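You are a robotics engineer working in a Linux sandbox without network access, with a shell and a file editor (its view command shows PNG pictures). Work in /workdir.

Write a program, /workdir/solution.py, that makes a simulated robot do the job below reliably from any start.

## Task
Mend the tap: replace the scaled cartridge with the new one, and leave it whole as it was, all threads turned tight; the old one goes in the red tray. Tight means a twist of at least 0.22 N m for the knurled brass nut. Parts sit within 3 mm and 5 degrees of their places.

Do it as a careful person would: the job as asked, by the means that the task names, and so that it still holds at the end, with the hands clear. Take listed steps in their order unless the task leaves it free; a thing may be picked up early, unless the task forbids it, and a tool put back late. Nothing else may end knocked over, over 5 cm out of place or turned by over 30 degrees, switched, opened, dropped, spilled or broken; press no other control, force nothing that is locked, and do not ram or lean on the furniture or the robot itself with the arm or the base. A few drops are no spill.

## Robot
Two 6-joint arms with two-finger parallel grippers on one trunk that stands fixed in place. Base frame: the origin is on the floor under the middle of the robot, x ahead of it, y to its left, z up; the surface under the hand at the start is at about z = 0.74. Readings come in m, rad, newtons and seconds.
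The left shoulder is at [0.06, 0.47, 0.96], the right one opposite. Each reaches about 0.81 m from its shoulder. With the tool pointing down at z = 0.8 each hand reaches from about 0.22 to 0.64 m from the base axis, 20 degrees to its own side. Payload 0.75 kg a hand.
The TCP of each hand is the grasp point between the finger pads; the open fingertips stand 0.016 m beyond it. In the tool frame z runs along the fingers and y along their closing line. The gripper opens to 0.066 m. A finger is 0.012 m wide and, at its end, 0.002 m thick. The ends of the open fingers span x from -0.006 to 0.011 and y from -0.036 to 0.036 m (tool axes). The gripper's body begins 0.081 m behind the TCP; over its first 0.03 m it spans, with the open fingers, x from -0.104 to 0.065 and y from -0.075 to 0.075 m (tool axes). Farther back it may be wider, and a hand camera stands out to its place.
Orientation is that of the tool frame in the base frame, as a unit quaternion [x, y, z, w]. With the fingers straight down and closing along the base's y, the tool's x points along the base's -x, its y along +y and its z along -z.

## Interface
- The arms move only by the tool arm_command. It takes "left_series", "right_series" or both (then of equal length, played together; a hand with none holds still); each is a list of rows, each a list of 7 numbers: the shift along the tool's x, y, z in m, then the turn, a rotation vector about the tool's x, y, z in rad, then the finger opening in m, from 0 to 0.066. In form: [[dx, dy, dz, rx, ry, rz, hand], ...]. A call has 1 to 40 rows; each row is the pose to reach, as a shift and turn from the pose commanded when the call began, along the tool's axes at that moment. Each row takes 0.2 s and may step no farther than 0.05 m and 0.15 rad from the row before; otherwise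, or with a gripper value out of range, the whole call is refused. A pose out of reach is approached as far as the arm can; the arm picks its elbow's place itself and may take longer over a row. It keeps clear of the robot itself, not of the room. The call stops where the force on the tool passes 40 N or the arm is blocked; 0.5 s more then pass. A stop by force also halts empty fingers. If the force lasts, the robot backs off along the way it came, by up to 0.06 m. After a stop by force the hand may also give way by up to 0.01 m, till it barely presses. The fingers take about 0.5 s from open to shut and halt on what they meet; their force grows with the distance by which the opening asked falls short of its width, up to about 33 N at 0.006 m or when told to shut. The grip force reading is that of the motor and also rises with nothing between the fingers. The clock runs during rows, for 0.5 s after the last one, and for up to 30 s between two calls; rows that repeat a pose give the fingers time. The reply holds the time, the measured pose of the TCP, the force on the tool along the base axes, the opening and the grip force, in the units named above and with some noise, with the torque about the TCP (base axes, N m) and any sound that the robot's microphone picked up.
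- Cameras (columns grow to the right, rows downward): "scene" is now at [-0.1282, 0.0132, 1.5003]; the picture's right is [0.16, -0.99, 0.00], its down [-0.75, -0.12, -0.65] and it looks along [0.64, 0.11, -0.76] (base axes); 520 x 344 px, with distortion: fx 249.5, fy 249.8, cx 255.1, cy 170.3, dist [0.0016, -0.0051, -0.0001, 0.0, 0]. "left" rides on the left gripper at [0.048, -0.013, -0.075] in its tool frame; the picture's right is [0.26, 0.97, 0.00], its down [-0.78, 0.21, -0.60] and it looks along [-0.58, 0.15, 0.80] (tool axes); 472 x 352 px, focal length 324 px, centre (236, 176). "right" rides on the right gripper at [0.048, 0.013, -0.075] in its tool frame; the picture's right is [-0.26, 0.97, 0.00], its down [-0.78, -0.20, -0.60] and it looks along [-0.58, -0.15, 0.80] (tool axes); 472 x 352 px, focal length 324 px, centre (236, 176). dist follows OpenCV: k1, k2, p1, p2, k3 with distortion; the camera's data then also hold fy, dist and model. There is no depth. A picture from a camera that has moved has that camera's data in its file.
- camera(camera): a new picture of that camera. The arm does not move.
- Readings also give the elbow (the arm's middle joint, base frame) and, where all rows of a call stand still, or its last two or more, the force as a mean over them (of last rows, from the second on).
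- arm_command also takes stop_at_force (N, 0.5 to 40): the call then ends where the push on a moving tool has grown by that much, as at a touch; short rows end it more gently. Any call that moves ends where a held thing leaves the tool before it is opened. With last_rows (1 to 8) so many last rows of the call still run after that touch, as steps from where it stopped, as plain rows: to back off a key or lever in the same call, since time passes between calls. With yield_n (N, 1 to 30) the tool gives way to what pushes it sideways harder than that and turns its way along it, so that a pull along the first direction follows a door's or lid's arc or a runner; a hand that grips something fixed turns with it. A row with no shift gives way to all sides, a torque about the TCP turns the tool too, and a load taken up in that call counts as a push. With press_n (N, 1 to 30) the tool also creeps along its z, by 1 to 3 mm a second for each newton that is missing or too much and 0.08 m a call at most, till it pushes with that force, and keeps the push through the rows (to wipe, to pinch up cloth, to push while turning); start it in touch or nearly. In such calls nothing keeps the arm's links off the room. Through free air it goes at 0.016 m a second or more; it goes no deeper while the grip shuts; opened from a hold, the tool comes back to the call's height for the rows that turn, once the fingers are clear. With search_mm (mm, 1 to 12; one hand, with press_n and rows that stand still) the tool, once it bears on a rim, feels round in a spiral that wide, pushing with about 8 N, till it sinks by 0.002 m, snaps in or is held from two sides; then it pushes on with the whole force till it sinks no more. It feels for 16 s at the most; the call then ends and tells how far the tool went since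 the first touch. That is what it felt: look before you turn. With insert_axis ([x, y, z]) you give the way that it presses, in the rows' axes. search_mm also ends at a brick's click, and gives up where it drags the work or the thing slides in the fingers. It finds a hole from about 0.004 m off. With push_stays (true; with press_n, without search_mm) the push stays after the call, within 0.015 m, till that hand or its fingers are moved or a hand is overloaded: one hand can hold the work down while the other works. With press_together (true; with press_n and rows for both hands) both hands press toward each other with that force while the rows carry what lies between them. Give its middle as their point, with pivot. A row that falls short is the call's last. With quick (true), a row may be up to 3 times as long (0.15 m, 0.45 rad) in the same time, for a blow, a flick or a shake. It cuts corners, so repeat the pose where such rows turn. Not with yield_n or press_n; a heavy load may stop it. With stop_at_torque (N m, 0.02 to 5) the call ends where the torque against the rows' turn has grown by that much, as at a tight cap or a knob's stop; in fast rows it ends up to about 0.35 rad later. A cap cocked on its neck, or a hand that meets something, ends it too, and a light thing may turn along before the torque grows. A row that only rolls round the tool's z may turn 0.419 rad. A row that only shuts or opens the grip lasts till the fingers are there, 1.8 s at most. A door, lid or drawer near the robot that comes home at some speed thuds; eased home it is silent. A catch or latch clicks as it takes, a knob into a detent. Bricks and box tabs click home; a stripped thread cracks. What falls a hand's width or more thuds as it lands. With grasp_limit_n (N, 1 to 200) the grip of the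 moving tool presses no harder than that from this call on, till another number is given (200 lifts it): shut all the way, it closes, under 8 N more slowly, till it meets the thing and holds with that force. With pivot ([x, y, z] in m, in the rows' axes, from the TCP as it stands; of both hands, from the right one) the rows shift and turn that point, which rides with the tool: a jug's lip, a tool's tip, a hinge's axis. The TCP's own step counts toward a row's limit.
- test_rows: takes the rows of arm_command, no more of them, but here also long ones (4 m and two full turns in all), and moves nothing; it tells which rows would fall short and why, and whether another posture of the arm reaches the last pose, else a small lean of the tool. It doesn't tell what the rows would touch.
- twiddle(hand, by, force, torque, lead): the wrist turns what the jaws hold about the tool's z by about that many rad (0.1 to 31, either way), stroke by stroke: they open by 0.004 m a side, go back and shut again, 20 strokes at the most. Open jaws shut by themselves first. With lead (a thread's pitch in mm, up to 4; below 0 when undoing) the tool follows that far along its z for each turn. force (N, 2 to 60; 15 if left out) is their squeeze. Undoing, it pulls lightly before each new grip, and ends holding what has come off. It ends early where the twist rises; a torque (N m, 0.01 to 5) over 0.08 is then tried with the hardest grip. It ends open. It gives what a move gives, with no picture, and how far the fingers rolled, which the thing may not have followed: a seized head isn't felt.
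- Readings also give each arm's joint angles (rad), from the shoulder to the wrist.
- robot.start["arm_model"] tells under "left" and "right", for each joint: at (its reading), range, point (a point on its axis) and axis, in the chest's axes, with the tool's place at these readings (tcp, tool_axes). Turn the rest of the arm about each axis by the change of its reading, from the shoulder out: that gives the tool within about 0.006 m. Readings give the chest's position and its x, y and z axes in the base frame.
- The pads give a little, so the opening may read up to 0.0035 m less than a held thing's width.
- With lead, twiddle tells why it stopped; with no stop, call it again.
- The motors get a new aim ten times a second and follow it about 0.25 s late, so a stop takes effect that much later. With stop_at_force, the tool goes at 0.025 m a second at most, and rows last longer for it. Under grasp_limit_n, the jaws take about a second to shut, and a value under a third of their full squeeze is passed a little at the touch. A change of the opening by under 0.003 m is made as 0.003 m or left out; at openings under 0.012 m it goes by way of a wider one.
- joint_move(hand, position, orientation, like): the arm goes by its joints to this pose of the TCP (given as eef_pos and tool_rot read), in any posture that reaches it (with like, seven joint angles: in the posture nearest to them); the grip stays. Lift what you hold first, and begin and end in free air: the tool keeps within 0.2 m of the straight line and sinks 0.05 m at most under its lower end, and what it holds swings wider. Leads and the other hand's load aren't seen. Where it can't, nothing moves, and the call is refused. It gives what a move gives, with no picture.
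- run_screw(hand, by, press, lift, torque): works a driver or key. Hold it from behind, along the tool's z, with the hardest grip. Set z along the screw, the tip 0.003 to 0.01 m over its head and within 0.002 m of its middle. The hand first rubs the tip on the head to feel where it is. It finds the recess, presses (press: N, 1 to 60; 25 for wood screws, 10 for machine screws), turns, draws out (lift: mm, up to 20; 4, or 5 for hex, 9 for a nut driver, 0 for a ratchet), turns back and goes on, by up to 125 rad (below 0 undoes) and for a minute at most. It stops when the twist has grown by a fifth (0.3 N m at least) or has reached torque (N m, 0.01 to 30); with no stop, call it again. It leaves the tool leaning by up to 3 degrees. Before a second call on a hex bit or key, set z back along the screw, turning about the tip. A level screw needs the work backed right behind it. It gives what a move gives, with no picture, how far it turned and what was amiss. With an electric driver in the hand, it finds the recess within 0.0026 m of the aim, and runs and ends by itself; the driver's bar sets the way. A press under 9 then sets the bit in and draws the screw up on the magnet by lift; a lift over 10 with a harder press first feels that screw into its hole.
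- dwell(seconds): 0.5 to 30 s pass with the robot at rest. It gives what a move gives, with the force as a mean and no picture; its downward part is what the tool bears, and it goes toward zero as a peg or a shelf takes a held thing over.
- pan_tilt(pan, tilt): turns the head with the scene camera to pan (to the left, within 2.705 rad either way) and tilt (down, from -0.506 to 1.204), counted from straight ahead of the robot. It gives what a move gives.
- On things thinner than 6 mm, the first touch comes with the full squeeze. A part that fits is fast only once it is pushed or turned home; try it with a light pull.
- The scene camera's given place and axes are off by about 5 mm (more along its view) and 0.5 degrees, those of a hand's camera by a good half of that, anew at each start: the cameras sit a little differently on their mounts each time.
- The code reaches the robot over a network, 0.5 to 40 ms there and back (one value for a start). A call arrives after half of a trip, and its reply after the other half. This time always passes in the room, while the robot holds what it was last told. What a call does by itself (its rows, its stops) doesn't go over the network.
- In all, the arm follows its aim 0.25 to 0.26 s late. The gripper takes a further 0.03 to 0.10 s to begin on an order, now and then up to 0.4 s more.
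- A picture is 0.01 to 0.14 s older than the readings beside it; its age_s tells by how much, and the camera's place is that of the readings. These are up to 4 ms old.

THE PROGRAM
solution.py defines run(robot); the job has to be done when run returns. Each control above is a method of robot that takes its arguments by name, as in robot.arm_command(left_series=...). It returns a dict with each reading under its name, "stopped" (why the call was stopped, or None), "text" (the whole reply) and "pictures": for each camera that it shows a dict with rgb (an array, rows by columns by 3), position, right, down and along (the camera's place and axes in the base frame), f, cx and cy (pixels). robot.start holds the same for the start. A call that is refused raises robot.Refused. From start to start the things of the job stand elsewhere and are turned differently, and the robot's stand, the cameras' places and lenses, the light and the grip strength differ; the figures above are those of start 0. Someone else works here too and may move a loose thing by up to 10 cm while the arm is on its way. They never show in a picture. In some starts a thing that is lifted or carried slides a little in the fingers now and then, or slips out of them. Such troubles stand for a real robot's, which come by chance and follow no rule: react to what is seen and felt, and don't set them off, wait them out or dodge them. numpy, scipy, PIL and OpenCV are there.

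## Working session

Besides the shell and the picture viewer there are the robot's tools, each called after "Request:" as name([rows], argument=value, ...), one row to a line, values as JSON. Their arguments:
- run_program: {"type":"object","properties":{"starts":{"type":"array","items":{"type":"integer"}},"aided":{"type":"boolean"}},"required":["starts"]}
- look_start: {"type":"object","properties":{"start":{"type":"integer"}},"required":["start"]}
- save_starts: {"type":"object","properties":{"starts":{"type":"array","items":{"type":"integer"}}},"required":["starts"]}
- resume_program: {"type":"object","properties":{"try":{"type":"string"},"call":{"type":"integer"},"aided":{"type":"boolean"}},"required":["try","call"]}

Start 0 reads:
t: 0.0
left_eef_pos: [0.2844, 0.2115, 1.1204]
left_tool_rot: [0.0, 1.0, 0.003, -0.003]
left_contact_force: [-0.6, -0.2, 0.4]
left_ft_torque: [0.03, -0.02, 0.0]
left_grip_width: 0.0661
left_finger_force: 0.1
left_joint angles: [0.855, -0.031, 0.0, 1.407, 0.002, 1.777, 0.853]
left_elbow: [0.0931, 0.4322, 1.2621]
right_eef_pos: [0.2784, -0.0831, 1.0739]
right_tool_rot: [0.0, 1.0, -0.006, -0.004]
right_contact_force: [0.2, 0.0, -0.4]
right_ft_torque: [0.0, 0.02, 0.04]
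right_grip_width: 0.0661
right_finger_force: 0.1
right_joint angles: [1.058, 0.319, 0.0, 1.091, 0.0, 1.745, 1.056]
right_elbow: [0.134, -0.339, 1.226]
chest position: [0.0, -0.0001, 0.9602]
chest axes: [[1.0, -0.0002, 0.0], [0.0002, 1.0, 0.0], [0.0, 0.0, 1.0]]
head pan, tilt: [0.166, 0.86]
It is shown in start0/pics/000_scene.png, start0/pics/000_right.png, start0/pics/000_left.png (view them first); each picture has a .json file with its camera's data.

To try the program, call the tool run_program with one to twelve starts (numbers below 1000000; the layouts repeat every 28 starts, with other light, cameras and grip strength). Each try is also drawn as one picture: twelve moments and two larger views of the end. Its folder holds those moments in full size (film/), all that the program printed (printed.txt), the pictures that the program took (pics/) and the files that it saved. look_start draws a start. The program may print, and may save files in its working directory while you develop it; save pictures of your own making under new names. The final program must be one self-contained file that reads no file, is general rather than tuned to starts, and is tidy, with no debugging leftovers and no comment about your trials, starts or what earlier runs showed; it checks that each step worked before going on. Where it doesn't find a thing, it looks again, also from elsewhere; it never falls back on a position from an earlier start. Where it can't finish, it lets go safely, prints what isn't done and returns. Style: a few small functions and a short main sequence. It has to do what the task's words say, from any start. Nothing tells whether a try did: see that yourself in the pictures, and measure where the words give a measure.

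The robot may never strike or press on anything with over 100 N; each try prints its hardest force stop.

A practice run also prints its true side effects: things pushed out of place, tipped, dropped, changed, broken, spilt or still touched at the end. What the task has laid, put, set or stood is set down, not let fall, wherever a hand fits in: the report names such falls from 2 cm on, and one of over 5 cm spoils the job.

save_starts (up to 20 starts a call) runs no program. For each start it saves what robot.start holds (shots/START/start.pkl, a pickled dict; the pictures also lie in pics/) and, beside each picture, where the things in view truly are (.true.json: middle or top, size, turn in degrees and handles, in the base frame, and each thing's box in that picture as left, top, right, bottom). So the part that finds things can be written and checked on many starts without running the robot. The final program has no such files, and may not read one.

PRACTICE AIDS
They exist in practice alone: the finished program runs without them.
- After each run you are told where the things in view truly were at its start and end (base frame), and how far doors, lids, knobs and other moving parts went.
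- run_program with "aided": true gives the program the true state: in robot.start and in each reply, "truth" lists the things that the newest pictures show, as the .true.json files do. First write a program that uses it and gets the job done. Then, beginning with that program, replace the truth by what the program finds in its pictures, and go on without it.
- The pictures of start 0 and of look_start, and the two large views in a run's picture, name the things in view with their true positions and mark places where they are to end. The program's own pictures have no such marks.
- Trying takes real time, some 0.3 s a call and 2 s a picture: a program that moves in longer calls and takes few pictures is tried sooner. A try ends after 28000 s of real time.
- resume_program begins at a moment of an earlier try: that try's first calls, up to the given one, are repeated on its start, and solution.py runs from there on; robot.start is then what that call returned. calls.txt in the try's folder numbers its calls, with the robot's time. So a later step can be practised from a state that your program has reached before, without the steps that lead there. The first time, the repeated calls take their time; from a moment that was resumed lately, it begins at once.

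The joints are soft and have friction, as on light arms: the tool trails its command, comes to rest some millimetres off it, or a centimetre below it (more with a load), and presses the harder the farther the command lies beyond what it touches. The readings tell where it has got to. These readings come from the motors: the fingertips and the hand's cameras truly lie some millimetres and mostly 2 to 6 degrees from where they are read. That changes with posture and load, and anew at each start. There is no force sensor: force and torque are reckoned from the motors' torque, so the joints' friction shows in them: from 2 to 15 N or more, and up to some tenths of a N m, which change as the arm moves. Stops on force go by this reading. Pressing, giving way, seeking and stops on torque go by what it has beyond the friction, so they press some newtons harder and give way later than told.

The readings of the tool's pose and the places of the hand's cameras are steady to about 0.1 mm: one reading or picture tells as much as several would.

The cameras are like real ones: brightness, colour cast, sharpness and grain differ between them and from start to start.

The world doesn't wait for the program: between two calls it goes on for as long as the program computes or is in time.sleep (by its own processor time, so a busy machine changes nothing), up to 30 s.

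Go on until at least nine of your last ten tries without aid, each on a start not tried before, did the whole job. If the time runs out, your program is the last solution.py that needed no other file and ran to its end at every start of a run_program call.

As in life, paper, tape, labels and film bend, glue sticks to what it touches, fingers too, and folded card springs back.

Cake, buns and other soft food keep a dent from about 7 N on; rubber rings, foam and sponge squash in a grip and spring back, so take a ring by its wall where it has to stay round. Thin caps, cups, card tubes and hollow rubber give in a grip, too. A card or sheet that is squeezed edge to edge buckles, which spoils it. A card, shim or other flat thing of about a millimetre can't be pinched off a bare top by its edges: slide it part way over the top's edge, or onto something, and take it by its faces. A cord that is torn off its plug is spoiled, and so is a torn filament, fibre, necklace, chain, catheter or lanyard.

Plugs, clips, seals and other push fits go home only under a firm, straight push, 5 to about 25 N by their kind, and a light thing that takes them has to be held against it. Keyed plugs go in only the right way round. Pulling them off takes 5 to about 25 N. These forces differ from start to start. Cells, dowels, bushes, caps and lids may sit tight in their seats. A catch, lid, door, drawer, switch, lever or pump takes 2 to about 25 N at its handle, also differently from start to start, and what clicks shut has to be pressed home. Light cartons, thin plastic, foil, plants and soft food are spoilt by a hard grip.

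```bash
cd /workdir; ls -laR . | head -50; cat start0/pics/*.json; nproc; free -g; python3 -c "import cv2, scipy, numpy; print(cv2.__version__, scipy.__version__, numpy.__version__)"
```

```text
.:
total 16
drwxr-xr-x  4 agent agent 4096 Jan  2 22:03 .
drwxr-xr-x 22 root  root  4096 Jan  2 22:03 ..
drwxr-xr-x  2 agent agent 4096 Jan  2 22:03 pics
drwxr-xr-x  3 agent agent 4096 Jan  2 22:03 start0

./pics:
total 8
drwxr-xr-x 2 agent agent 4096 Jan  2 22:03 .
drwxr-xr-x 4 agent agent 4096 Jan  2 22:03 ..

./start0:
total 12
drwxr-xr-x 3 agent agent 4096 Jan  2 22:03 .
drwxr-xr-x 4 agent agent 4096 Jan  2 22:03 ..
drwxr-xr-x 2 agent agent 4096 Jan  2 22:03 pics

./start0/pics:
total 812
drwxr-xr-x 2 agent agent   4096 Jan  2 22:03 .
drwxr-xr-x 3 agent agent   4096 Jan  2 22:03 ..
-rw-r--r-- 1 agent agent    198 Jan  1  1970 000_left.json
-rw-r--r-- 1 agent agent 268760 Jan  1  1970 000_left.png
-rw-r--r-- 1 agent agent    201 Jan  1  1970 000_right.json
-rw-r--r-- 1 agent agent 246416 Jan  1  1970 000_right.png
-rw-r--r-- 1 agent agent    275 Jan  1  1970 000_scene.json
-rw-r--r-- 1 agent agent 289292 Jan  1  1970 000_scene.png
{"position": [0.2358, 0.1985, 1.1959], "right": [-0.2567, 0.9665, 0.0089], "down": [0.7805, 0.2018, 0.5917], "along": [0.5701, 0.1588, -0.8061], "f": 323.5, "cx": 236.0, "cy": 176.0, "age_s": 0.035}{"position": [0.2307, -0.0697, 1.1496], "right": [0.2539, 0.9672, -0.0137], "down": [0.7812, -0.1966, 0.5925], "along": [0.5703, -0.1611, -0.8055], "f": 323.5, "cx": 236.0, "cy": 176.0, "age_s": 0.038}{"position": [-0.1282, 0.0132, 1.5003], "right": [0.1647, -0.9863, 0.0], "down": [-0.7481, -0.1249, -0.6518], "along": [0.6429, 0.1074, -0.7584], "f": 249.5, "cx": 255.1, "cy": 170.3, "fy": 249.8, "dist": [0.0016, -0.0051, -0.0001, 0.0, 0], "model": "radial",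 "age_s": 0.049}2
               total        used        free      shared  buff/cache   available
Mem:               3           0           3           0           0           3
Swap:              0           0           0
4.12.0 1.16.1 2.3.5
```

View /workdir/start0/pics/000_scene.png

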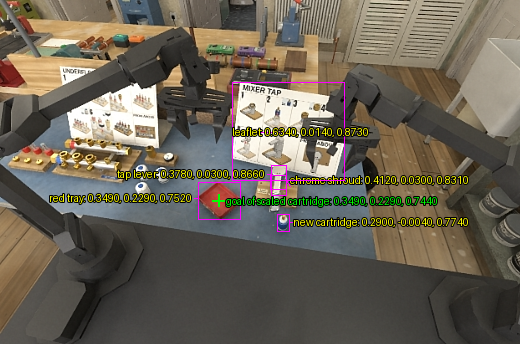

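View /workdir/start0/pics/000_right.png

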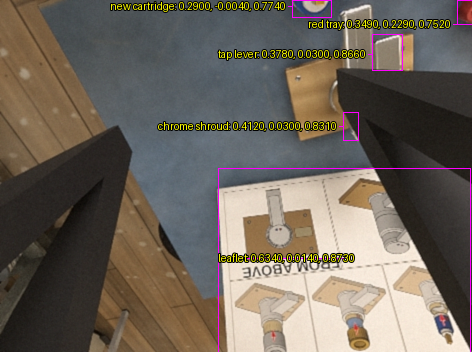

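View /workdir/start0/pics/000_left.png

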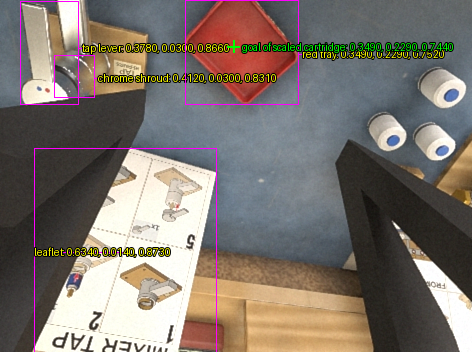

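Request:
save_starts(starts=[0,1,2,3,4,5,6,7,8,9,10,11,12,13,14,15,16,17,18,19])

```text
shots/0: start.pkl, pics/000_scene.true.json, pics/000_right.true.json, pics/000_left.true.json
shots/1: start.pkl, pics/000_scene.true.json, pics/000_right.true.json, pics/000_left.true.json
shots/2: start.pkl, pics/000_scene.true.json, pics/000_right.true.json, pics/000_left.true.json
shots/3: start.pkl, pics/000_scene.true.json, pics/000_right.true.json, pics/000_left.true.json
shots/4: start.pkl, pics/000_scene.true.json, pics/000_right.true.json, pics/000_left.true.json
shots/5: start.pkl, pics/000_scene.true.json, pics/000_right.true.json, pics/000_left.true.json
shots/6: start.pkl, pics/000_scene.true.json, pics/000_right.true.json, pics/000_left.true.json
shots/7: start.pkl, pics/000_scene.true.json, pics/000_right.true.json, pics/000_left.true.json
shots/8: start.pkl, pics/000_scene.true.json, pics/000_right.true.json, pics/000_left.true.json
shots/9: start.pkl, pics/000_scene.true.json, pics/000_right.true.json, pics/000_left.true.json
shots/10: start.pkl, pics/000_scene.true.json, pics/000_right.true.json, pics/000_left.true.json
shots/11: start.pkl, pics/000_scene.true.json, pics/000_right.true.json, pics/000_left.true.json
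shots/12: start.pkl, pics/000_scene.true.json, pics/000_right.true.json, pics/000_left.true.json
shots/13: start.pkl, pics/000_scene.true.json, pics/000_right.true.json, pics/000_left.true.json
shots/14: start.pkl, pics/000_scene.true.json, pics/000_right.true.json, pics/000_left.true.json
shots/15: start.pkl, pics/000_scene.true.json, pics/000_right.true.json, pics/000_left.true.json
shots/16: start.pkl, pics/000_scene.true.json, pics/000_right.true.json, pics/000_left.true.json
shots/17: start.pkl, pics/000_scene.true.json, pics/000_right.true.json, pics/000_left.true.json
shots/18: start.pkl, pics/000_scene.true.json, pics/000_right.true.json, pics/000_left.true.json
shots/19: start.pkl, pics/000_scene.true.json, pics/000_right.true.json, pics/000_left.true.json
```

Request:
look_start(start=1)

```text
t: 0.0
left_eef_pos: [0.3156, 0.1618, 1.0506]
left_tool_rot: [0.0, 1.0, 0.005, -0.004]
left_contact_force: [-0.2, -1.2, 0.1]
left_ft_torque: [-0.01, -0.01, 0.01]
left_grip_width: 0.0659
left_finger_force: 0.1
left_joint angles: [0.878, 0.148, 0.0, 1.415, 0.0, 1.592, 0.878]
left_elbow: [0.1259, 0.391, 1.248]
right_eef_pos: [0.3266, -0.1373, 1.0025]
right_tool_rot: [0.0, 1.0, -0.004, -0.004]
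right_contact_force: [-0.1, 0.0, -0.3]
right_ft_torque: [-0.04, 0.03, 0.0]
right_grip_width: 0.0659
right_finger_force: 0.0
right_joint angles: [0.895, 0.246, 0.0, 1.44, 0.0, 1.47, 0.895]
right_elbow: [0.142, -0.3679, 1.2371]
chest position: [-0.0001, -0.0001, 0.9599]
chest axes: [[1.0, -0.0002, 0.0], [0.0002, 1.0, 0.0], [0.0, 0.0, 1.0]]
head pan, tilt: [-0.12, 0.897]
pictures: runs/002_start1/pics/000_scene.png, runs/002_start1/pics/000_right.png, runs/002_start1/pics/000_left.png
```

```bash
cd /workdir; ls -R shots/0 runs; cat shots/0/pics/000_scene.true.json; echo; cat shots/0/pics/000_left.true.json; python3 -c "
import pickle,pprint
d=pickle.load(open('shots/0/start.pkl','rb'))
for k,v in d.items():
    if k=='pictures':
        for c,p in v.items(): print(c,{a:(b if a!='rgb' else b.shape) for a,b in p.items()})
    else: print(k); pprint.pprint(v)
"
```

```text
runs:
002_start1

runs/002_start1:
pics

runs/002_start1/pics:
000_left.json
000_left.png
000_right.json
000_right.png
000_scene.json
000_scene.png

shots/0:
pics
start.pkl

shots/0/pics:
000_left.json
000_left.png
000_left.true.json
000_right.json
000_right.png
000_right.true.json
000_scene.json
000_scene.png
000_scene.true.json
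{"time_s": 0.0, "things": [{"name": "new cartridge", "centre": [0.29, -0.004, 0.774], "size": [0.035, 0.038, 0.068], "yaw": 75.0, "tilt": 0, "foot_top_z": [0.74, 0.808], "box": [277, 214, 289, 231]}, {"name": "chrome shroud", "centre": [0.412, 0.03, 0.831], "size": [0.052, 0.052, 0.041], "yaw": -90.0, "tilt": 0, "foot_top_z": [0.81, 0.851], "box": [270, 175, 286, 189]}, {"name": "tap lever", "centre": [0.378, 0.03, 0.866], "size": [0.048, 0.116, 0.025], "yaw": -90.0, "tilt": 0, "foot_top_z": [0.853, 0.878], "box": [271, 165, 286, 195]}, {"name": "red tray", "top": [0.349, 0.229, 0.744], "size": [0.112, 0.092], "yaw": -123.0}, {"name": "red tray", "centre": [0.349, 0.229, 0.752], "size": [0.12, 0.1, 0.025], "yaw": -123.0, "tilt": 0, "foot_top_z": [0.74, 0.765], "box": [198, 182, 240, 219]}, {"name": "leaflet", "centre": [0.634, 0.014, 0.873], "size": [0.42, 0.193, 0.265], "yaw": -97.0, "tilt": 0, "foot_top_z": [0.74, 1.005], "box": [232, 82, 344, 180]}]}
{"time_s": 0.0, "things": [{"name": "new cartridge", "centre": [0.29, -0.004, 0.774], "size": [0.035, 0.038, 0.068], "yaw": 75.0, "tilt": 0, "foot_top_z": [0.74, 0.808]}, {"name": "chrome shroud", "centre": [0.412, 0.03, 0.831], "size": [0.052, 0.052, 0.041], "yaw": -90.0, "tilt": 0, "foot_top_z": [0.81, 0.851], "box": [54, 55, 94, 97]}, {"name": "tap lever", "centre": [0.378, 0.03, 0.866], "size": [0.048, 0.116, 0.025], "yaw": -90.0, "tilt": 0, "foot_top_z": [0.853, 0.878], "box": [20, 1, 78, 104]}, {"name": "red tray", "top": [0.349, 0.229, 0.744], "size": [0.112, 0.092], "yaw": -123.0}, {"name": "red tray", "centre": [0.349, 0.229, 0.752], "size": [0.12, 0.1, 0.025], "yaw": -123.0, "tilt": 0, "foot_top_z": [0.74, 0.765], "box": [185, 0, 298, 104]}, {"name": "leaflet", "centre": [0.634, 0.014, 0.873], "size": [0.42, 0.193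, 0.265], "yaw": -97.0, "tilt": 0, "foot_top_z": [0.74, 1.005], "box": [34, 148, 216, 352]}]}stopped
None
text
('t: 0.0\n'
 'left_eef_pos: [0.2844, 0.2115, 1.1204]\n'
 'left_tool_rot: [0.0, 1.0, 0.003, -0.003]\n'
 'left_contact_force: [-0.6, -0.2, 0.4]\n'
 'left_ft_torque: [0.03, -0.02, 0.0]\n'
 'left_grip_width: 0.0661\n'
 'left_finger_force: 0.1\n'
 'left_joint angles: [0.855, -0.031, 0.0, 1.407, 0.002, 1.777, 0.853]\n'
 'left_elbow: [0.0931, 0.4322, 1.2621]\n'
 'right_eef_pos: [0.2784, -0.0831, 1.0739]\n'
 'right_tool_rot: [0.0, 1.0, -0.006, -0.004]\n'
 'right_contact_force: [0.2, 0.0, -0.4]\n'
 'right_ft_torque: [0.0, 0.02, 0.04]\n'
 'right_grip_width: 0.0661\n'
 'right_finger_force: 0.1\n'
 'right_joint angles: [1.058, 0.319, 0.0, 1.091, 0.0, 1.745, 1.056]\n'
 'right_elbow: [0.134, -0.339, 1.226]\n'
 'chest position: [0.0, -0.0001, 0.9602]\n'
 'chest axes: [[1.0, -0.0002, 0.0], [0.0002, 1.0, 0.0], [0.0, 0.0, 1.0]]\n'
 'head pan, tilt: [0.166, 0.86]')
t
0.0
left_eef_pos
[0.2844, 0.2115, 1.1204]
left_tool_rot
[0.0, 1.0, 0.003, -0.003]
left_contact_force
[-0.6, -0.2, 0.4]
left_ft_torque
[0.03, -0.02, 0.0]
left_grip_width
0.0661
left_finger_force
0.1
left_joint angles
[0.855, -0.031, 0.0, 1.407, 0.002, 1.777, 0.853]
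left_elbow
[0.0931, 0.4322, 1.2621]
right_eef_pos
[0.2784, -0.0831, 1.0739]
right_tool_rot
[0.0, 1.0, -0.006, -0.004]
right_contact_force
[0.2, 0.0, -0.4]
right_ft_torque
[0.0, 0.02, 0.04]
right_grip_width
0.0661
right_finger_force
0.1
right_joint angles
[1.058, 0.319, 0.0, 1.091, 0.0, 1.745, 1.056]
right_elbow
[0.134, -0.339, 1.226]
chest position
[0.0, -0.0001, 0.9602]
chest axes
[[1.0, -0.0002, 0.0], [0.0002, 1.0, 0.0], [0.0, 0.0, 1.0]]
head pan, tilt
[0.166, 0.86]
scene {'position': array([-0.1282,  0.0132,  1.5003]), 'right': array([ 0.1647, -0.9863,  0.    ]), 'down': array([-0.7481, -0.1249, -0.6518]), 'along': array([ 0.6429,  0.1074, -0.7584]), 'f': 249.5, 'cx': 255.1, 'cy': 170.3, 'fy': 249.8, 'dist': array([ 0.0016, -0.0051, -0.0001,  0.    ,  0.    ]), 'model': 'radial', 'age_s': 0.049, 'rgb': (344, 520, 3)}
right {'position': array([ 0.2307, -0.0697,  1.1496]), 'right': array([ 0.2539,  0.9672, -0.0137]), 'down': array([ 0.7812, -0.1966,  0.5925]), 'along': array([ 0.5703, -0.1611, -0.8055]), 'f': 323.5, 'cx': 236.0, 'cy': 176.0, 'age_s': 0.038, 'rgb': (352, 472, 3)}
left {'position': array([0.2358, 0.1985, 1.1959]), 'right': array([-0.2567,  0.9665,  0.0089]), 'down': array([0.7805, 0.2018, 0.5917]), 'along': array([ 0.5701,  0.1588, -0.8061]), 'f': 323.5, 'cx': 236.0, 'cy': 176.0, 'age_s': 0.035, 'rgb': (352, 472, 3)}
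arm_model
{'left': {'at': [0.85504, -0.03194, 0.00017, 1.40674, 0.0014, 1.77709, 0.85416],
          'axis': [[0.0, 0.0, -1.0],
                   [0.7546, 0.6562, 0.0],
                   [0.0, 0.0, 0.0],
                   [0.7546, 0.6562, 0.0],
                   [-0.6437, 0.7401, -0.1947],
                   [0.7547, 0.656, -0.0014],
                   [0.0078, -0.0069, 0.9999]],
          'point': [[0.06, 0.47, -0.048],
                    [0.06, 0.47, 0.0],
                    [0.06, 0.47, 0.0],
                    [0.0928, 0.4323, 0.3017],
                    [0.2215, 0.2843, 0.3407],
                    [0.2859, 0.2103, 0.3602],
                    [0.2851, 0.211, 0.2554]],
          'range': [[-3.05433, 3.05433],
                    [-1.81514, 1.22173],
                    [0.0, 0.0],
                    [0.03491, 3.10669],
                    [-3.05433, 3.05433],
                    [-1.8326, 2.19911],
                    [-3.05433, 3.05433]],
          'slides': [False, False, False, False, False, False, False],
          'tcp': [0.2844, 0.2116, 0.1604],
          'tool_axes': [[-1.0, 0.0002, 0.007],
                        [0.0003, 1.0, 0.0069],
                        [-0.007, 0.0069, -1.0]]},
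 'right': {'at': [1.0568, 0.32009, 0.0, 1.09101, 0.0007, 1.74515, 1.05523],
           'axis': [[0.0, 0.0, 1.0],
                    [-0.8708, 0.4916, 0.0],
                    [0.0, 0.0, 0.0],
                    [-0.8708, 0.4916, 0.0],
                    [0.4854, 0.8598, 0.1589],
                    [-0.8709, 0.4915, 0.0008],
                    [-0.0079, -0.0124, -0.9999]],
           'point': [[0.06, -0.47, -0.0481],
                     [0.06, -0.47, 0.0],
                     [0.06, -0.47, 0.0],
                     [0.1342, -0.3386, 0.266],
                     [0.2313, -0.1666, 0.2978],
                     [0.2798, -0.0806, 0.3137],
                     [0.279, -0.0819, 0.209]],
           'range': [[-3.05433, 3.05433],
                     [-1.81514, 1.22173],
                     [0.0, 0.0],
                     [0.03491, 3.10669],
                     [-3.05433, 3.05433],
                     [-1.8326, 2.19911],
                     [-3.05433, 3.05433]],
           'slides': [False, False, False, False, False, False, False],
           'tcp': [0.2783, -0.0831, 0.114],
           'tool_axes': [[-1.0, -0.0009, 0.0071],
                         [-0.0009, 0.9999, -0.0124],
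                         [-0.0071, -0.0124, -0.9999]]}}
```

View /workdir/runs/002_start1/pics/000_scene.png

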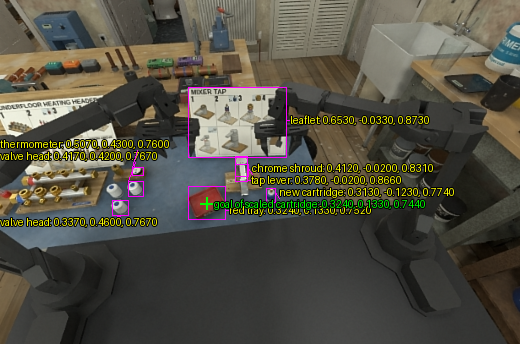

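Request:
save_starts(starts=[20,21,22,23,24,25,26,27,28,29,30,31,56,57])

```text
shots/20: start.pkl, pics/000_scene.true.json, pics/000_right.true.json, pics/000_left.true.json
shots/21: start.pkl, pics/000_scene.true.json, pics/000_right.true.json, pics/000_left.true.json
shots/22: start.pkl, pics/000_scene.true.json, pics/000_right.true.json, pics/000_left.true.json
shots/23: start.pkl, pics/000_scene.true.json, pics/000_right.true.json, pics/000_left.true.json
shots/24: start.pkl, pics/000_scene.true.json, pics/000_right.true.json, pics/000_left.true.json
shots/25: start.pkl, pics/000_scene.true.json, pics/000_right.true.json, pics/000_left.true.json
shots/26: start.pkl, pics/000_scene.true.json, pics/000_right.true.json, pics/000_left.true.json
shots/27: start.pkl, pics/000_scene.true.json, pics/000_right.true.json, pics/000_left.true.json
shots/28: start.pkl, pics/000_scene.true.json, pics/000_right.true.json, pics/000_left.true.json
shots/29: start.pkl, pics/000_scene.true.json, pics/000_right.true.json, pics/000_left.true.json
shots/30: start.pkl, pics/000_scene.true.json, pics/000_right.true.json, pics/000_left.true.json
shots/31: start.pkl, pics/000_scene.true.json, pics/000_right.true.json, pics/000_left.true.json
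shots/56: start.pkl, pics/000_scene.true.json, pics/000_right.true.json, pics/000_left.true.json
shots/57: start.pkl, pics/000_scene.true.json, pics/000_right.true.json, pics/000_left.true.json
```

```bash
cd /workdir; cat > tab.py <<'E'
import json,glob,pickle,os
for s in sorted(int(x) for x in os.listdir('shots')):
    th={}
    for f in glob.glob(f'shots/{s}/pics/*.true.json'):
        for t in json.load(open(f))['things']:
            if 'centre' in t: th[t['name']+(str(t['centre']) if t['name']=='valve head' else '')]=t
    d=pickle.load(open(f'shots/{s}/start.pkl','rb'))
    o=f'{s:2d} '
    for n in ['new cartridge','chrome shroud','tap lever','red tray','leaflet']:
        t=th.pop(n,None)
        o+=f"{n[:6]}:{t['centre']} {t['yaw']:.0f} | " if t else n+' None | '
    print(o, [ (k[:10],v['centre'][:2]) for k,v in th.items()][:3], d['head pan, tilt'])
E
python3 tab.py
```

```text
 0 new ca:[0.29, -0.004, 0.774] 75 | chrome:[0.412, 0.03, 0.831] -90 | tap le:[0.378, 0.03, 0.866] -90 | red tr:[0.349, 0.229, 0.752] -123 | leafle:[0.634, 0.014, 0.873] -97 |  [] [0.166, 0.86]
 1 new ca:[0.313, -0.123, 0.774] -94 | chrome:[0.412, -0.02, 0.831] -90 | tap le:[0.378, -0.02, 0.866] -90 | red tr:[0.324, 0.133, 0.752] -67 | leafle:[0.653, -0.033, 0.873] -96 |  [('valve head', [0.417, 0.42]), ('valve head', [0.337, 0.46]), ('thermomete', [0.507, 0.43])] [-0.12, 0.897]
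 2 new ca:[0.409, -0.223, 0.774] -29 | chrome:[0.383, -0.129, 0.831] -135 | tap le:[0.359, -0.105, 0.866] -135 | red tr:[0.48, 0.034, 0.752] -120 | leafle:[0.533, -0.314, 0.873] -136 |  [] [-0.04, 0.672]
 3 new ca:[0.512, -0.23, 0.774] -57 | chrome:[0.462, -0.07, 0.831] -90 | tap le:[0.428, -0.07, 0.866] -90 | red tr:[0.411, 0.161, 0.752] -122 | leafle:[0.696, -0.109, 0.873] -88 |  [('valve head', [0.467, 0.37]), ('valve head', [0.387, 0.41]), ('thermomete', [0.557, 0.38])] [0.223, 1.011]
 4 new ca:[0.367, -0.047, 0.774] 16 | chrome:[0.512, 0.08, 0.831] -90 | tap le:[0.478, 0.08, 0.866] -90 | red tr:[0.463, 0.261, 0.752] -66 | leafle:[0.727, 0.194, 0.873] -93 |  [('valve head', [0.517, 0.52]), ('valve head', [0.437, 0.56])] [0.236, 0.826]
 5 new ca:[0.389, -0.038, 0.774] -38 | chrome:[0.412, 0.13, 0.831] -90 | tap le:[0.378, 0.13, 0.866] -90 | red tr:[0.331, 0.256, 0.752] -120 | leafle:[0.651, 0.215, 0.873] -94 |  [('valve head', [0.417, 0.57]), ('thermomete', [0.507, 0.58]), ('valve head', [0.337, 0.61])] [0.098, 1.077]
 6 new ca:[0.429, -0.136, 0.774] -18 | chrome:[0.362, -0.02, 0.831] -90 | tap le:[0.328, -0.02, 0.866] -90 | red tr:[0.356, 0.161, 0.752] -104 | leafle:[0.592, 0.046, 0.873] -90 |  [('valve head', [0.367, 0.42]), ('thermomete', [0.457, 0.43]), ('valve head', [0.287, 0.46])] [0.278, 0.834]
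 7 new ca:[0.284, -0.097, 0.774] 42 | chrome:[0.412, -0.07, 0.831] -90 | tap le:[0.378, -0.07, 0.866] -90 | red tr:[0.335, 0.156, 0.752] -81 | leafle:[0.63, -0.138, 0.873] -84 |  [('valve head', [0.417, 0.37]), ('valve head', [0.337, 0.41]), ('thermomete', [0.507, 0.38])] [0.063, 0.902]
 8 new ca:[0.335, -0.129, 0.774] 60 | chrome:[0.462, 0.08, 0.831] -90 | tap le:[0.428, 0.08, 0.866] -90 | red tr:[0.395, 0.3, 0.752] -115 | leafle:[0.657, 0.027, 0.873] -95 |  [] [-0.073, 1.075]
 9 new ca:[0.411, -0.146, 0.774] 159 | chrome:[0.462, 0.03, 0.831] -90 | tap le:[0.428, 0.03, 0.866] -90 | red tr:[0.349, 0.233, 0.752] -95 | leafle:[0.681, 0.11, 0.873] -98 |  [('valve head', [0.467, 0.47]), ('valve head', [0.387, 0.51]), ('thermomete', [0.557, 0.48])] [0.26, 0.798]
10 new ca:[0.365, -0.301, 0.774] 124 | chrome:[0.462, -0.07, 0.831] -90 | tap le:[0.428, -0.07, 0.866] -90 | red tr:[0.392, 0.142, 0.752] -114 | leafle:[0.666, -0.077, 0.873] -93 |  [] [-0.312, 0.75]
11 new ca:[0.299, -0.161, 0.774] -164 | chrome:[0.412, -0.07, 0.831] -90 | tap le:[0.378, -0.07, 0.866] -90 | red tr:[0.374, 0.145, 0.752] -104 | leafle:[0.623, -0.03, 0.873] -85 |  [('valve head', [0.417, 0.37]), ('valve head', [0.337, 0.41]), ('thermomete', [0.507, 0.38])] [0.227, 1.021]
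12 new ca:[0.534, -0.191, 0.774] 7 | chrome:[0.462, -0.22, 0.831] -90 | tap le:[0.428, -0.22, 0.866] -90 | red tr:[0.349, -0.022, 0.752] -104 | leafle:[0.694, -0.27, 0.873] -86 |  [('valve head', [0.387, 0.26]), ('valve head', [0.467, 0.22]), ('valve head', [0.467, 0.3])] [-0.476, 1.054]
13 new ca:[0.277, -0.219, 0.774] 107 | chrome:[0.412, -0.07, 0.831] -90 | tap le:[0.378, -0.07, 0.866] -90 | red tr:[0.391, 0.169, 0.752] -108 | leafle:[0.612, -0.001, 0.873] -85 |  [('valve head', [0.417, 0.37]), ('valve head', [0.337, 0.41]), ('thermomete', [0.507, 0.38])] [0.314, 0.857]
14 new ca:[0.44, -0.247, 0.774] 22 | chrome:[0.462, -0.07, 0.831] -90 | tap le:[0.428, -0.07, 0.866] -90 | red tr:[0.466, 0.123, 0.752] -96 | leafle:[0.664, -0.129, 0.873] -88 |  [('valve head', [0.467, 0.37]), ('valve head', [0.387, 0.41]), ('thermomete', [0.557, 0.38])] [-0.073, 0.808]
15 new ca:[0.322, -0.138, 0.774] 124 | chrome:[0.412, 0.03, 0.831] -90 | tap le:[0.378, 0.03, 0.866] -90 | red tr:[0.429, 0.245, 0.752] -115 | leafle:[0.654, -0.028, 0.873] -95 |  [] [0.241, 0.894]
16 new ca:[0.311, -0.12, 0.774] 119 | chrome:[0.412, 0.03, 0.831] -90 | tap le:[0.378, 0.03, 0.866] -90 | red tr:[0.322, 0.166, 0.752] -114 | leafle:[0.606, -0.061, 0.873] -97 |  [] [-0.15, 0.981]
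17 new ca:[0.457, -0.158, 0.774] -126 | chrome:[0.412, -0.02, 0.831] -90 | tap le:[0.378, -0.02, 0.866] -90 | red tr:[0.323, 0.131, 0.752] -83 | leafle:[0.654, -0.007, 0.873] -92 |  [('valve head', [0.417, 0.42]), ('valve head', [0.337, 0.46]), ('thermomete', [0.507, 0.43])] [0.063, 1.049]
18 new ca:[0.29, 0.09, 0.774] -71 | chrome:[0.412, 0.13, 0.831] -90 | tap le:[0.378, 0.13, 0.866] -90 | red tr:[0.321, 0.324, 0.752] -100 | leafle:[0.579, 0.143, 0.873] -90 |  [] [0.312, 0.853]
19 new ca:[0.367, 0.091, 0.774] 117 | chrome:[0.462, 0.03, 0.831] -90 | tap le:[0.428, 0.03, 0.866] -90 | red tr:[0.446, 0.237, 0.752] -121 | leafle:[0.645, -0.004, 0.873] -92 |  [] [0.443, 1.045]
20 new ca:[0.389, -0.047, 0.774] -175 | chrome:[0.512, 0.08, 0.831] -90 | tap le:[0.478, 0.08, 0.866] -90 | red tr:[0.491, 0.253, 0.752] -102 | leaflet None |  [] [0.059, 0.744]
21 new ca:[0.384, -0.175, 0.774] 7 | chrome:[0.362, -0.02, 0.831] -90 | tap le:[0.328, -0.02, 0.866] -90 | red tr:[0.343, 0.209, 0.752] -102 | leafle:[0.566, 0.096, 0.873] -81 |  [('valve head', [0.367, 0.42])] [0.236, 0.927]
22 new ca:[0.515, -0.224, 0.774] 50 | chrome:[0.462, -0.07, 0.831] -90 | tap le:[0.428, -0.07, 0.866] -90 | red tr:[0.364, 0.092, 0.752] -121 | leafle:[0.707, -0.136, 0.873] -89 |  [('valve head', [0.467, 0.37]), ('valve head', [0.387, 0.41]), ('thermomete', [0.557, 0.38])] [0.293, 1.096]
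23 new ca:[0.328, -0.099, 0.774] 51 | chrome:[0.412, -0.02, 0.831] -90 | tap le:[0.378, -0.02, 0.866] -90 | red tr:[0.343, 0.162, 0.752] -76 | leafle:[0.638, 0.075, 0.873] -96 |  [('valve head', [0.417, 0.42]), ('valve head', [0.337, 0.46]), ('thermomete', [0.507, 0.43])] [0.098, 0.972]
24 new ca:[0.303, -0.13, 0.774] 53 | chrome:[0.412, -0.07, 0.831] -90 | tap le:[0.378, -0.07, 0.866] -90 | red tr:[0.351, 0.16, 0.752] -78 | leafle:[0.623, -0.15, 0.873] -82 |  [('valve head', [0.417, 0.37]), ('valve head', [0.337, 0.41]), ('thermomete', [0.507, 0.38])] [0.18, 1.08]
25 new ca:[0.294, 0.062, 0.774] -172 | chrome:[0.412, 0.08, 0.831] -90 | tap le:[0.378, 0.08, 0.866] -90 | red tr:[0.457, 0.299, 0.752] -69 | leafle:[0.652, 0.138, 0.873] -94 |  [('valve head', [0.417, 0.52]), ('thermomete', [0.507, 0.53]), ('valve head', [0.337, 0.56])] [0.363, 0.838]
26 new ca:[0.319, -0.028, 0.774] -144 | chrome:[0.462, 0.08, 0.831] -90 | tap le:[0.428, 0.08, 0.866] -90 | red tr:[0.409, 0.279, 0.752] -62 | leaflet None |  [('valve head', [0.467, 0.52])] [-0.073, 1.045]
27 new ca:[0.499, -0.275, 0.774] -143 | chrome:[0.412, -0.07, 0.831] -90 | tap le:[0.378, -0.07, 0.866] -90 | red tr:[0.359, 0.107, 0.752] -53 | leafle:[0.649, -0.065, 0.873] -91 |  [('valve head', [0.417, 0.37]), ('valve head', [0.337, 0.41]), ('thermomete', [0.507, 0.38])] [0.01, 0.864]
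28 new ca:[0.29, -0.004, 0.774] 75 | chrome:[0.412, 0.03, 0.831] -90 | tap le:[0.378, 0.03, 0.866] -90 | red tr:[0.349, 0.229, 0.752] -123 | leafle:[0.634, 0.014, 0.873] -97 |  [('valve head', [0.417, 0.47]), ('valve head', [0.337, 0.51]), ('thermomete', [0.507, 0.48])] [0.51, 1.08]
29 new ca:[0.313, -0.123, 0.774] -94 | chrome:[0.412, -0.02, 0.831] -90 | tap le:[0.378, -0.02, 0.866] -90 | red tr:[0.324, 0.133, 0.752] -67 | leafle:[0.653, -0.033, 0.873] -96 |  [('valve head', [0.417, 0.42]), ('valve head', [0.337, 0.46]), ('thermomete', [0.507, 0.43])] [-0.281, 0.908]
30 new ca:[0.409, -0.223, 0.774] -29 | chrome:[0.383, -0.129, 0.831] -135 | tap le:[0.359, -0.105, 0.866] -135 | red tr:[0.48, 0.034, 0.752] -120 | leafle:[0.533, -0.314, 0.873] -136 |  [('valve head', [0.698, 0.179]), ('valve head', [0.67, 0.264])] [-0.295, 0.993]
31 new ca:[0.512, -0.23, 0.774] -57 | chrome:[0.462, -0.07, 0.831] -90 | tap le:[0.428, -0.07, 0.866] -90 | red tr:[0.411, 0.161, 0.752] -122 | leaflet None |  [] [0.112, 0.995]
56 new ca:[0.29, -0.004, 0.774] 75 | chrome:[0.412, 0.03, 0.831] -90 | tap le:[0.378, 0.03, 0.866] -90 | red tr:[0.349, 0.229, 0.752] -123 | leafle:[0.634, 0.014, 0.873] -97 |  [('valve head', [0.417, 0.47])] [0.592, 0.963]
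57 new ca:[0.313, -0.123, 0.774] -94 | chrome:[0.412, -0.02, 0.831] -90 | tap le:[0.378, -0.02, 0.866] -90 | red tr:[0.324, 0.133, 0.752] -67 | leafle:[0.653, -0.033, 0.873] -96 |  [('valve head', [0.417, 0.42]), ('valve head', [0.337, 0.46]), ('thermomete', [0.507, 0.43])] [-0.222, 0.826]
```

```bash
cd /workdir; cat > mont.py <<'E'
import sys,cv2,numpy as np
def mont(files,out,cols=3,scale=1.0,labels=True):
    ims=[]
    for f in files:
        im=cv2.imread(f) if isinstance(f,str) else f
        im=cv2.resize(im,None,fx=scale,fy=scale,interpolation=cv2.INTER_CUBIC)
        if labels and isinstance(f,str): cv2.putText(im,f[-28:],(2,12),0,0.4,(0,255,255),1)
        ims.append(im)
    h=max(i.shape[0] for i in ims); w=max(i.shape[1] for i in ims)
    rows=(len(ims)+cols-1)//cols
    M=np.zeros((rows*h,cols*w,3),np.uint8)
    for k,i in enumerate(ims): M[k//cols*h:k//cols*h+i.shape[0],k%cols*w:k%cols*w+i.shape[1]]=i
    cv2.imwrite(out,M)
if __name__=='__main__':
    mont(sys.argv[4:],sys.argv[1],int(sys.argv[2]),float(sys.argv[3]))
E
mkdir -p v; python3 mont.py v/a.png 3 1 shots/{0,2,3,4,5,8,12,20,27}/pics/000_scene.png
```

```text
(no output)
```

View /workdir/v/a.png

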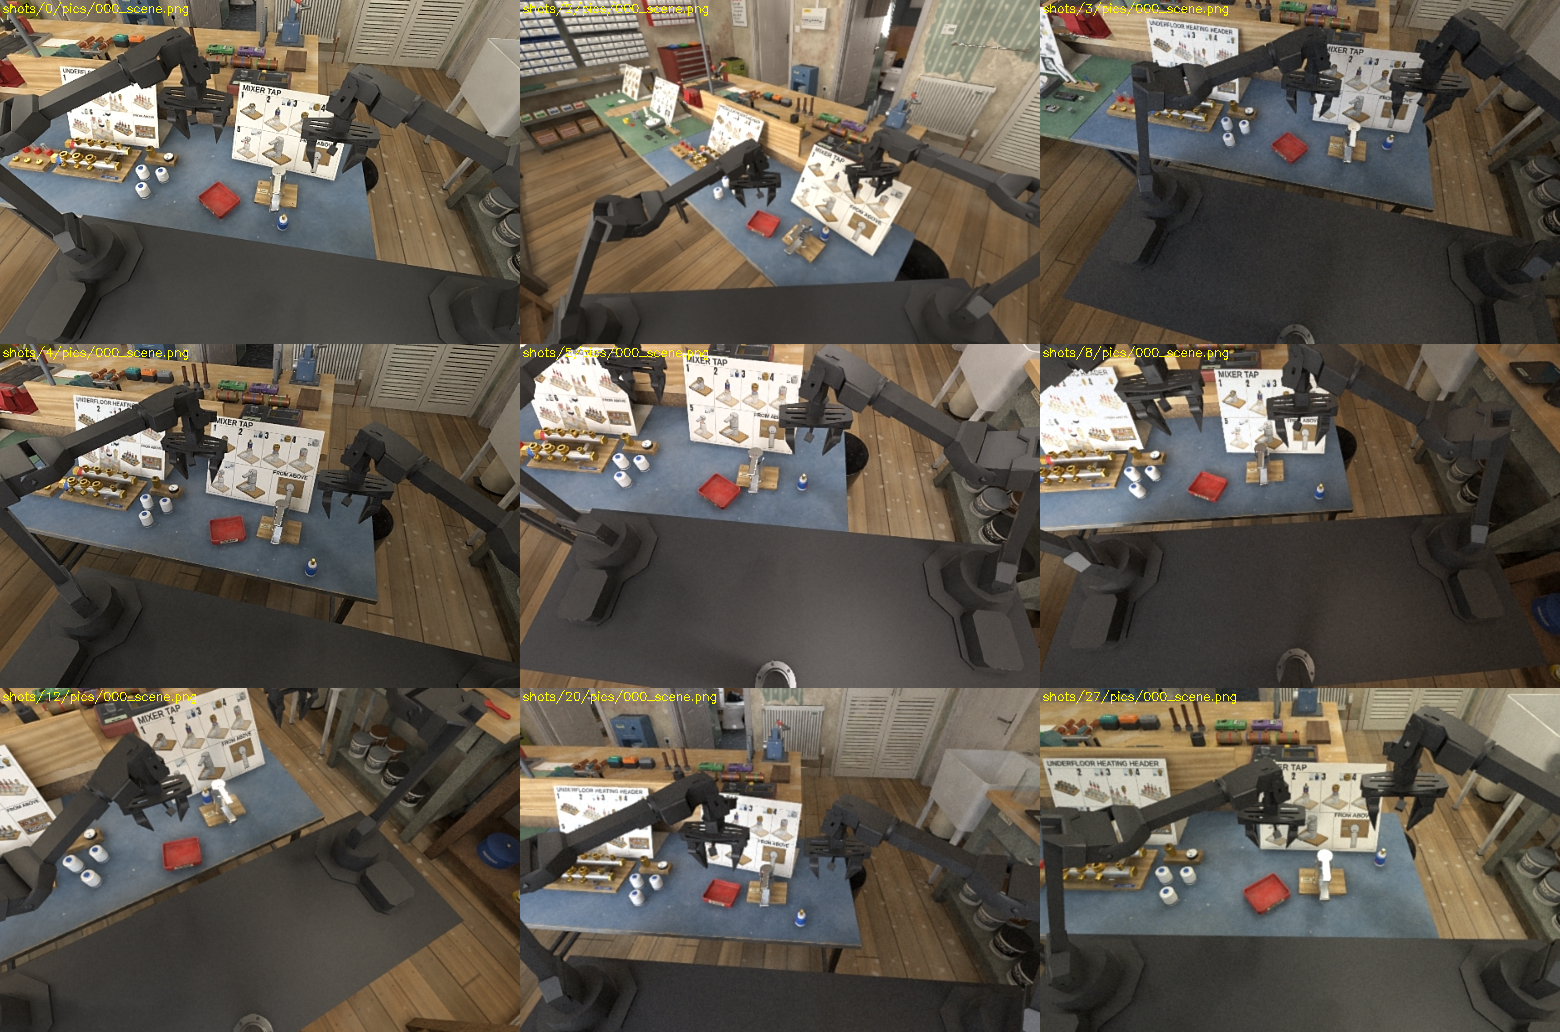

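```bash
cd /workdir; cat > lib0.py <<'E'
import numpy as np, cv2, pickle
from scipy.spatial.transform import Rotation as Rot

DOWN = np.array([[-1.,0,0],[0,1,0],[0,0,-1]])
def Rz(a): return Rot.from_rotvec([0,0,a]).as_matrix()
def Ry(a): return Rot.from_rotvec([0,a,0]).as_matrix()
def Rx(a): return Rot.from_rotvec([a,0,0]).as_matrix()

class Arm:
    def __init__(s, robot, side):
        s.robot, s.side = robot, side
        s.r = robot.start
        s.grip = 0.066
    @property
    def p(s): return np.array(s.r[s.side+'_eef_pos'])
    @property
    def R(s): return Rot.from_quat(s.r[s.side+'_tool_rot']).as_matrix()
    @property
    def F(s): return np.array(s.r[s.side+'_contact_force'])
    @property
    def T(s): return np.array(s.r[s.side+'_ft_torque'])
    @property
    def w(s): return s.r[s.side+'_grip_width']
    def rows(s, rows, **kw):
        s.r = s.robot.arm_command(**{s.side+'_series': [[float(x) for x in r] for r in rows]}, **kw)
        return s.r
    def go(s, p=None, R=None, grip=None, step=0.03, astep=0.12, hold=1, **kw):
        if grip is not None: s.grip = grip
        d = np.zeros(3) if p is None else s.R.T @ (np.array(p) - s.p)
        w = np.zeros(3) if R is None else Rot.from_matrix(s.R.T @ R).as_rotvec()
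        n = max(1, int(np.ceil(max(np.linalg.norm(d)/step, np.linalg.norm(w)/astep))))
        n = min(n, 40-hold)
        rows = [[*(d*k/n), *(w*k/n), s.grip] for k in range(1, n+1)]
        rows += [rows[-1]]*hold
        return s.rows(rows, **kw)
    def look(s):
        s.r = s.robot.camera(camera=s.side)
        return s.r['pictures'][s.side]
    def st(s, tag=''):
        print(tag, 't', s.r['t'], 'p', s.p, 'rv', np.degrees(Rot.from_matrix(s.R@DOWN.T).as_rotvec()).round(1), 'F', s.F, 'T', s.T, 'w', s.w, 'ff', s.r[s.side+'_finger_force'], 'q', s.r[s.side+'_joint angles'], 'stop', s.r['stopped'])
E
cat lib0.py > solution.py; cat >> solution.py <<'E'
def run(robot):
    a = Arm(robot, 'right'); l = Arm(robot,'left')
    r = l.go([0.3,0.35,1.1], DOWN); print(r['text']); print(r.keys(), r['pictures'].keys())
    for y in (0.16, 0.05, -0.06):
        for z, x in ((1.0,0.47),(0.92,0.44)):
            a.go([x,y-0.04,z], Rz(0.2)@Ry(-0.45)@DOWN); a.st(); a.look()
    a.go([0.33,0.0,1.0], DOWN); a.look()
    a.go([0.33,0.0,0.92], DOWN); a.look()
    a.go([0.33,-0.1,0.92], Rz(1.2)@DOWN); a.look()
    a.go([0.41,-0.05,0.86], Rz(1.57)@DOWN); a.look()
    a.go([0.41,-0.05,0.82], Rz(1.57)@Ry(-0.5)@DOWN); a.look(); a.st()
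    a.go([0.3,-0.06,0.88], Rz(1.57)@DOWN); a.look(); a.st()
    a.go([0.3,-0.06,0.82], Rz(1.57)@DOWN); a.look(); a.st()
    r=robot.pan_tilt(pan=0.0,tilt=0.95); print(r['text'], r['pictures'].keys())
    r=robot.camera(camera='scene'); print(r['text'])
E
```

```text
(no output)
```

Request:
run_program(starts=[0])

```text
start 0: the program crashed; ended at 3 s after 3 calls; force stops 0; side effects: none; picture: runs/004_start0/film.png
truly, at the start (base frame, m): new cartridge middle [0.29, -0.004, 0.774], turned 75.0 degrees; chrome shroud middle [0.412, 0.03, 0.831], turned -90.0 degrees; tap lever middle [0.378, 0.03, 0.866], turned -90.0 degrees; red tray top [0.349, 0.229, 0.744], turned -123.0 degrees; red tray middle [0.349, 0.229, 0.752], turned -123.0 degrees; leaflet middle [0.634, 0.014, 0.873], turned -97.0 degrees
truly, at the end (base frame, m): new cartridge middle [0.29, -0.004, 0.774], turned 75.0 degrees; chrome shroud middle [0.412, 0.03, 0.831], turned -90.0 degrees; tap lever middle [0.378, 0.03, 0.866], turned -90.0 degrees; red tray top [0.349, 0.229, 0.744], turned -123.0 degrees; leaflet middle [0.634, 0.014, 0.873], turned -97.0 degrees; valve head middle [0.337, 0.51, 0.767], turned -90.0 degrees; valve head middle [0.417, 0.47, 0.767], turned -90.0 degrees; red tray middle [0.349, 0.229, 0.752], turned -123.0 degrees; valve head middle [0.417, 0.55, 0.767], turned -90.0 degrees; thermometer middle [0.507, 0.48, 0.76], turned -90.0 degrees; air vent middle [0.507, 0.55, 0.783], turned -90.0 degrees; drilled block middle [0.507, 0.515, 0.751], turned -90.0 degrees
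t: 1.7
left_eef_pos: [0.3022, 0.3491, 1.0969]
left_tool_rot: [0.0, 1.0, 0.003, -0.009]
left_contact_force: [9.0, -4.4, 5.5]
left_ft_torque: [0.2, 0.26, 0.04]
left_grip_width: 0.0661
left_finger_force: 0.0
left_joint angles: [0.459, -0.276, 0.0, 1.74, 0.003, 1.695, 0.459]
left_elbow: [0.0381, 0.4813, 1.2648]
right_eef_pos: [0.2787, -0.0828, 1.0739]
right_tool_rot: [0.0, 1.0, -0.006, -0.003]
right_contact_force: [4.0, 6.7, 5.0]
right_ft_torque: [-0.13, 0.16, 0.06]
right_grip_width: 0.0661
right_finger_force: 0.1
right_joint angles: [1.058, 0.319, 0.0, 1.091, 0.0, 1.744, 1.056]
right_elbow: [0.134, -0.339, 1.226]
left joints allow a turn about the tool's z of: [3.491, -2.443]
chest position: [0.0, -0.0001, 0.9602]
chest axes: [[1.0, 0.0, 0.0], [0.0, 1.0, 0.0], [0.0, 0.0, 1.0]]
head pan, tilt: [0.166, 0.86]
dict_keys(['stopped', 'text', 't', 'left_eef_pos', 'left_tool_rot', 'left_contact_force', 'left_ft_torque', 'left_grip_width', 'left_finger_force', 'left_joint angles', 'left_elbow', 'right_eef_pos', 'right_tool_rot', 'right_contact_force', 'right_ft_torque', 'right_grip_width', 'right_finger_force', 'right_joint angles', 'right_elbow', "left joints allow a turn about the tool's z of", 'chest position', 'chest axes', 'head pan, tilt', 'pictures']) dict_keys([])
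 t 3.3 p [0.3588 0.0012 1.0466] rv [  1.1 -10.7   4.5] F [ -6.9 -12.9  -5.3] T [ 0.24 -0.04  0.05] w 0.0661 ff 0.0 q [1.059, 0.831, 0.0, 0.311, -0.155, 1.881, 0.923] stop None
Traceback (most recent call last):
  File "solution.py", line 46, in run
    a.go([x,y-0.04,z], Rz(0.2)@Ry(-0.45)@DOWN); a.st(); a.look()
    ~~~~^^^^^^^^^^^^^^^^^^^^^^^^^^^^^^^^^^^^^^
  File "solution.py", line 29, in go
    d = np.zeros(3) if p is None else s.R.T @ (np.array(p) - s.p)
                                      ^^^
  File "solution.py", line 17, in R
    def R(s): return Rot.from_quat(s.r[s.side+'_tool_rot']).as_matrix()
                                   ~~~^^^^^^^^^^^^^^^^^^^^
KeyError: 'right_tool_rot'
```

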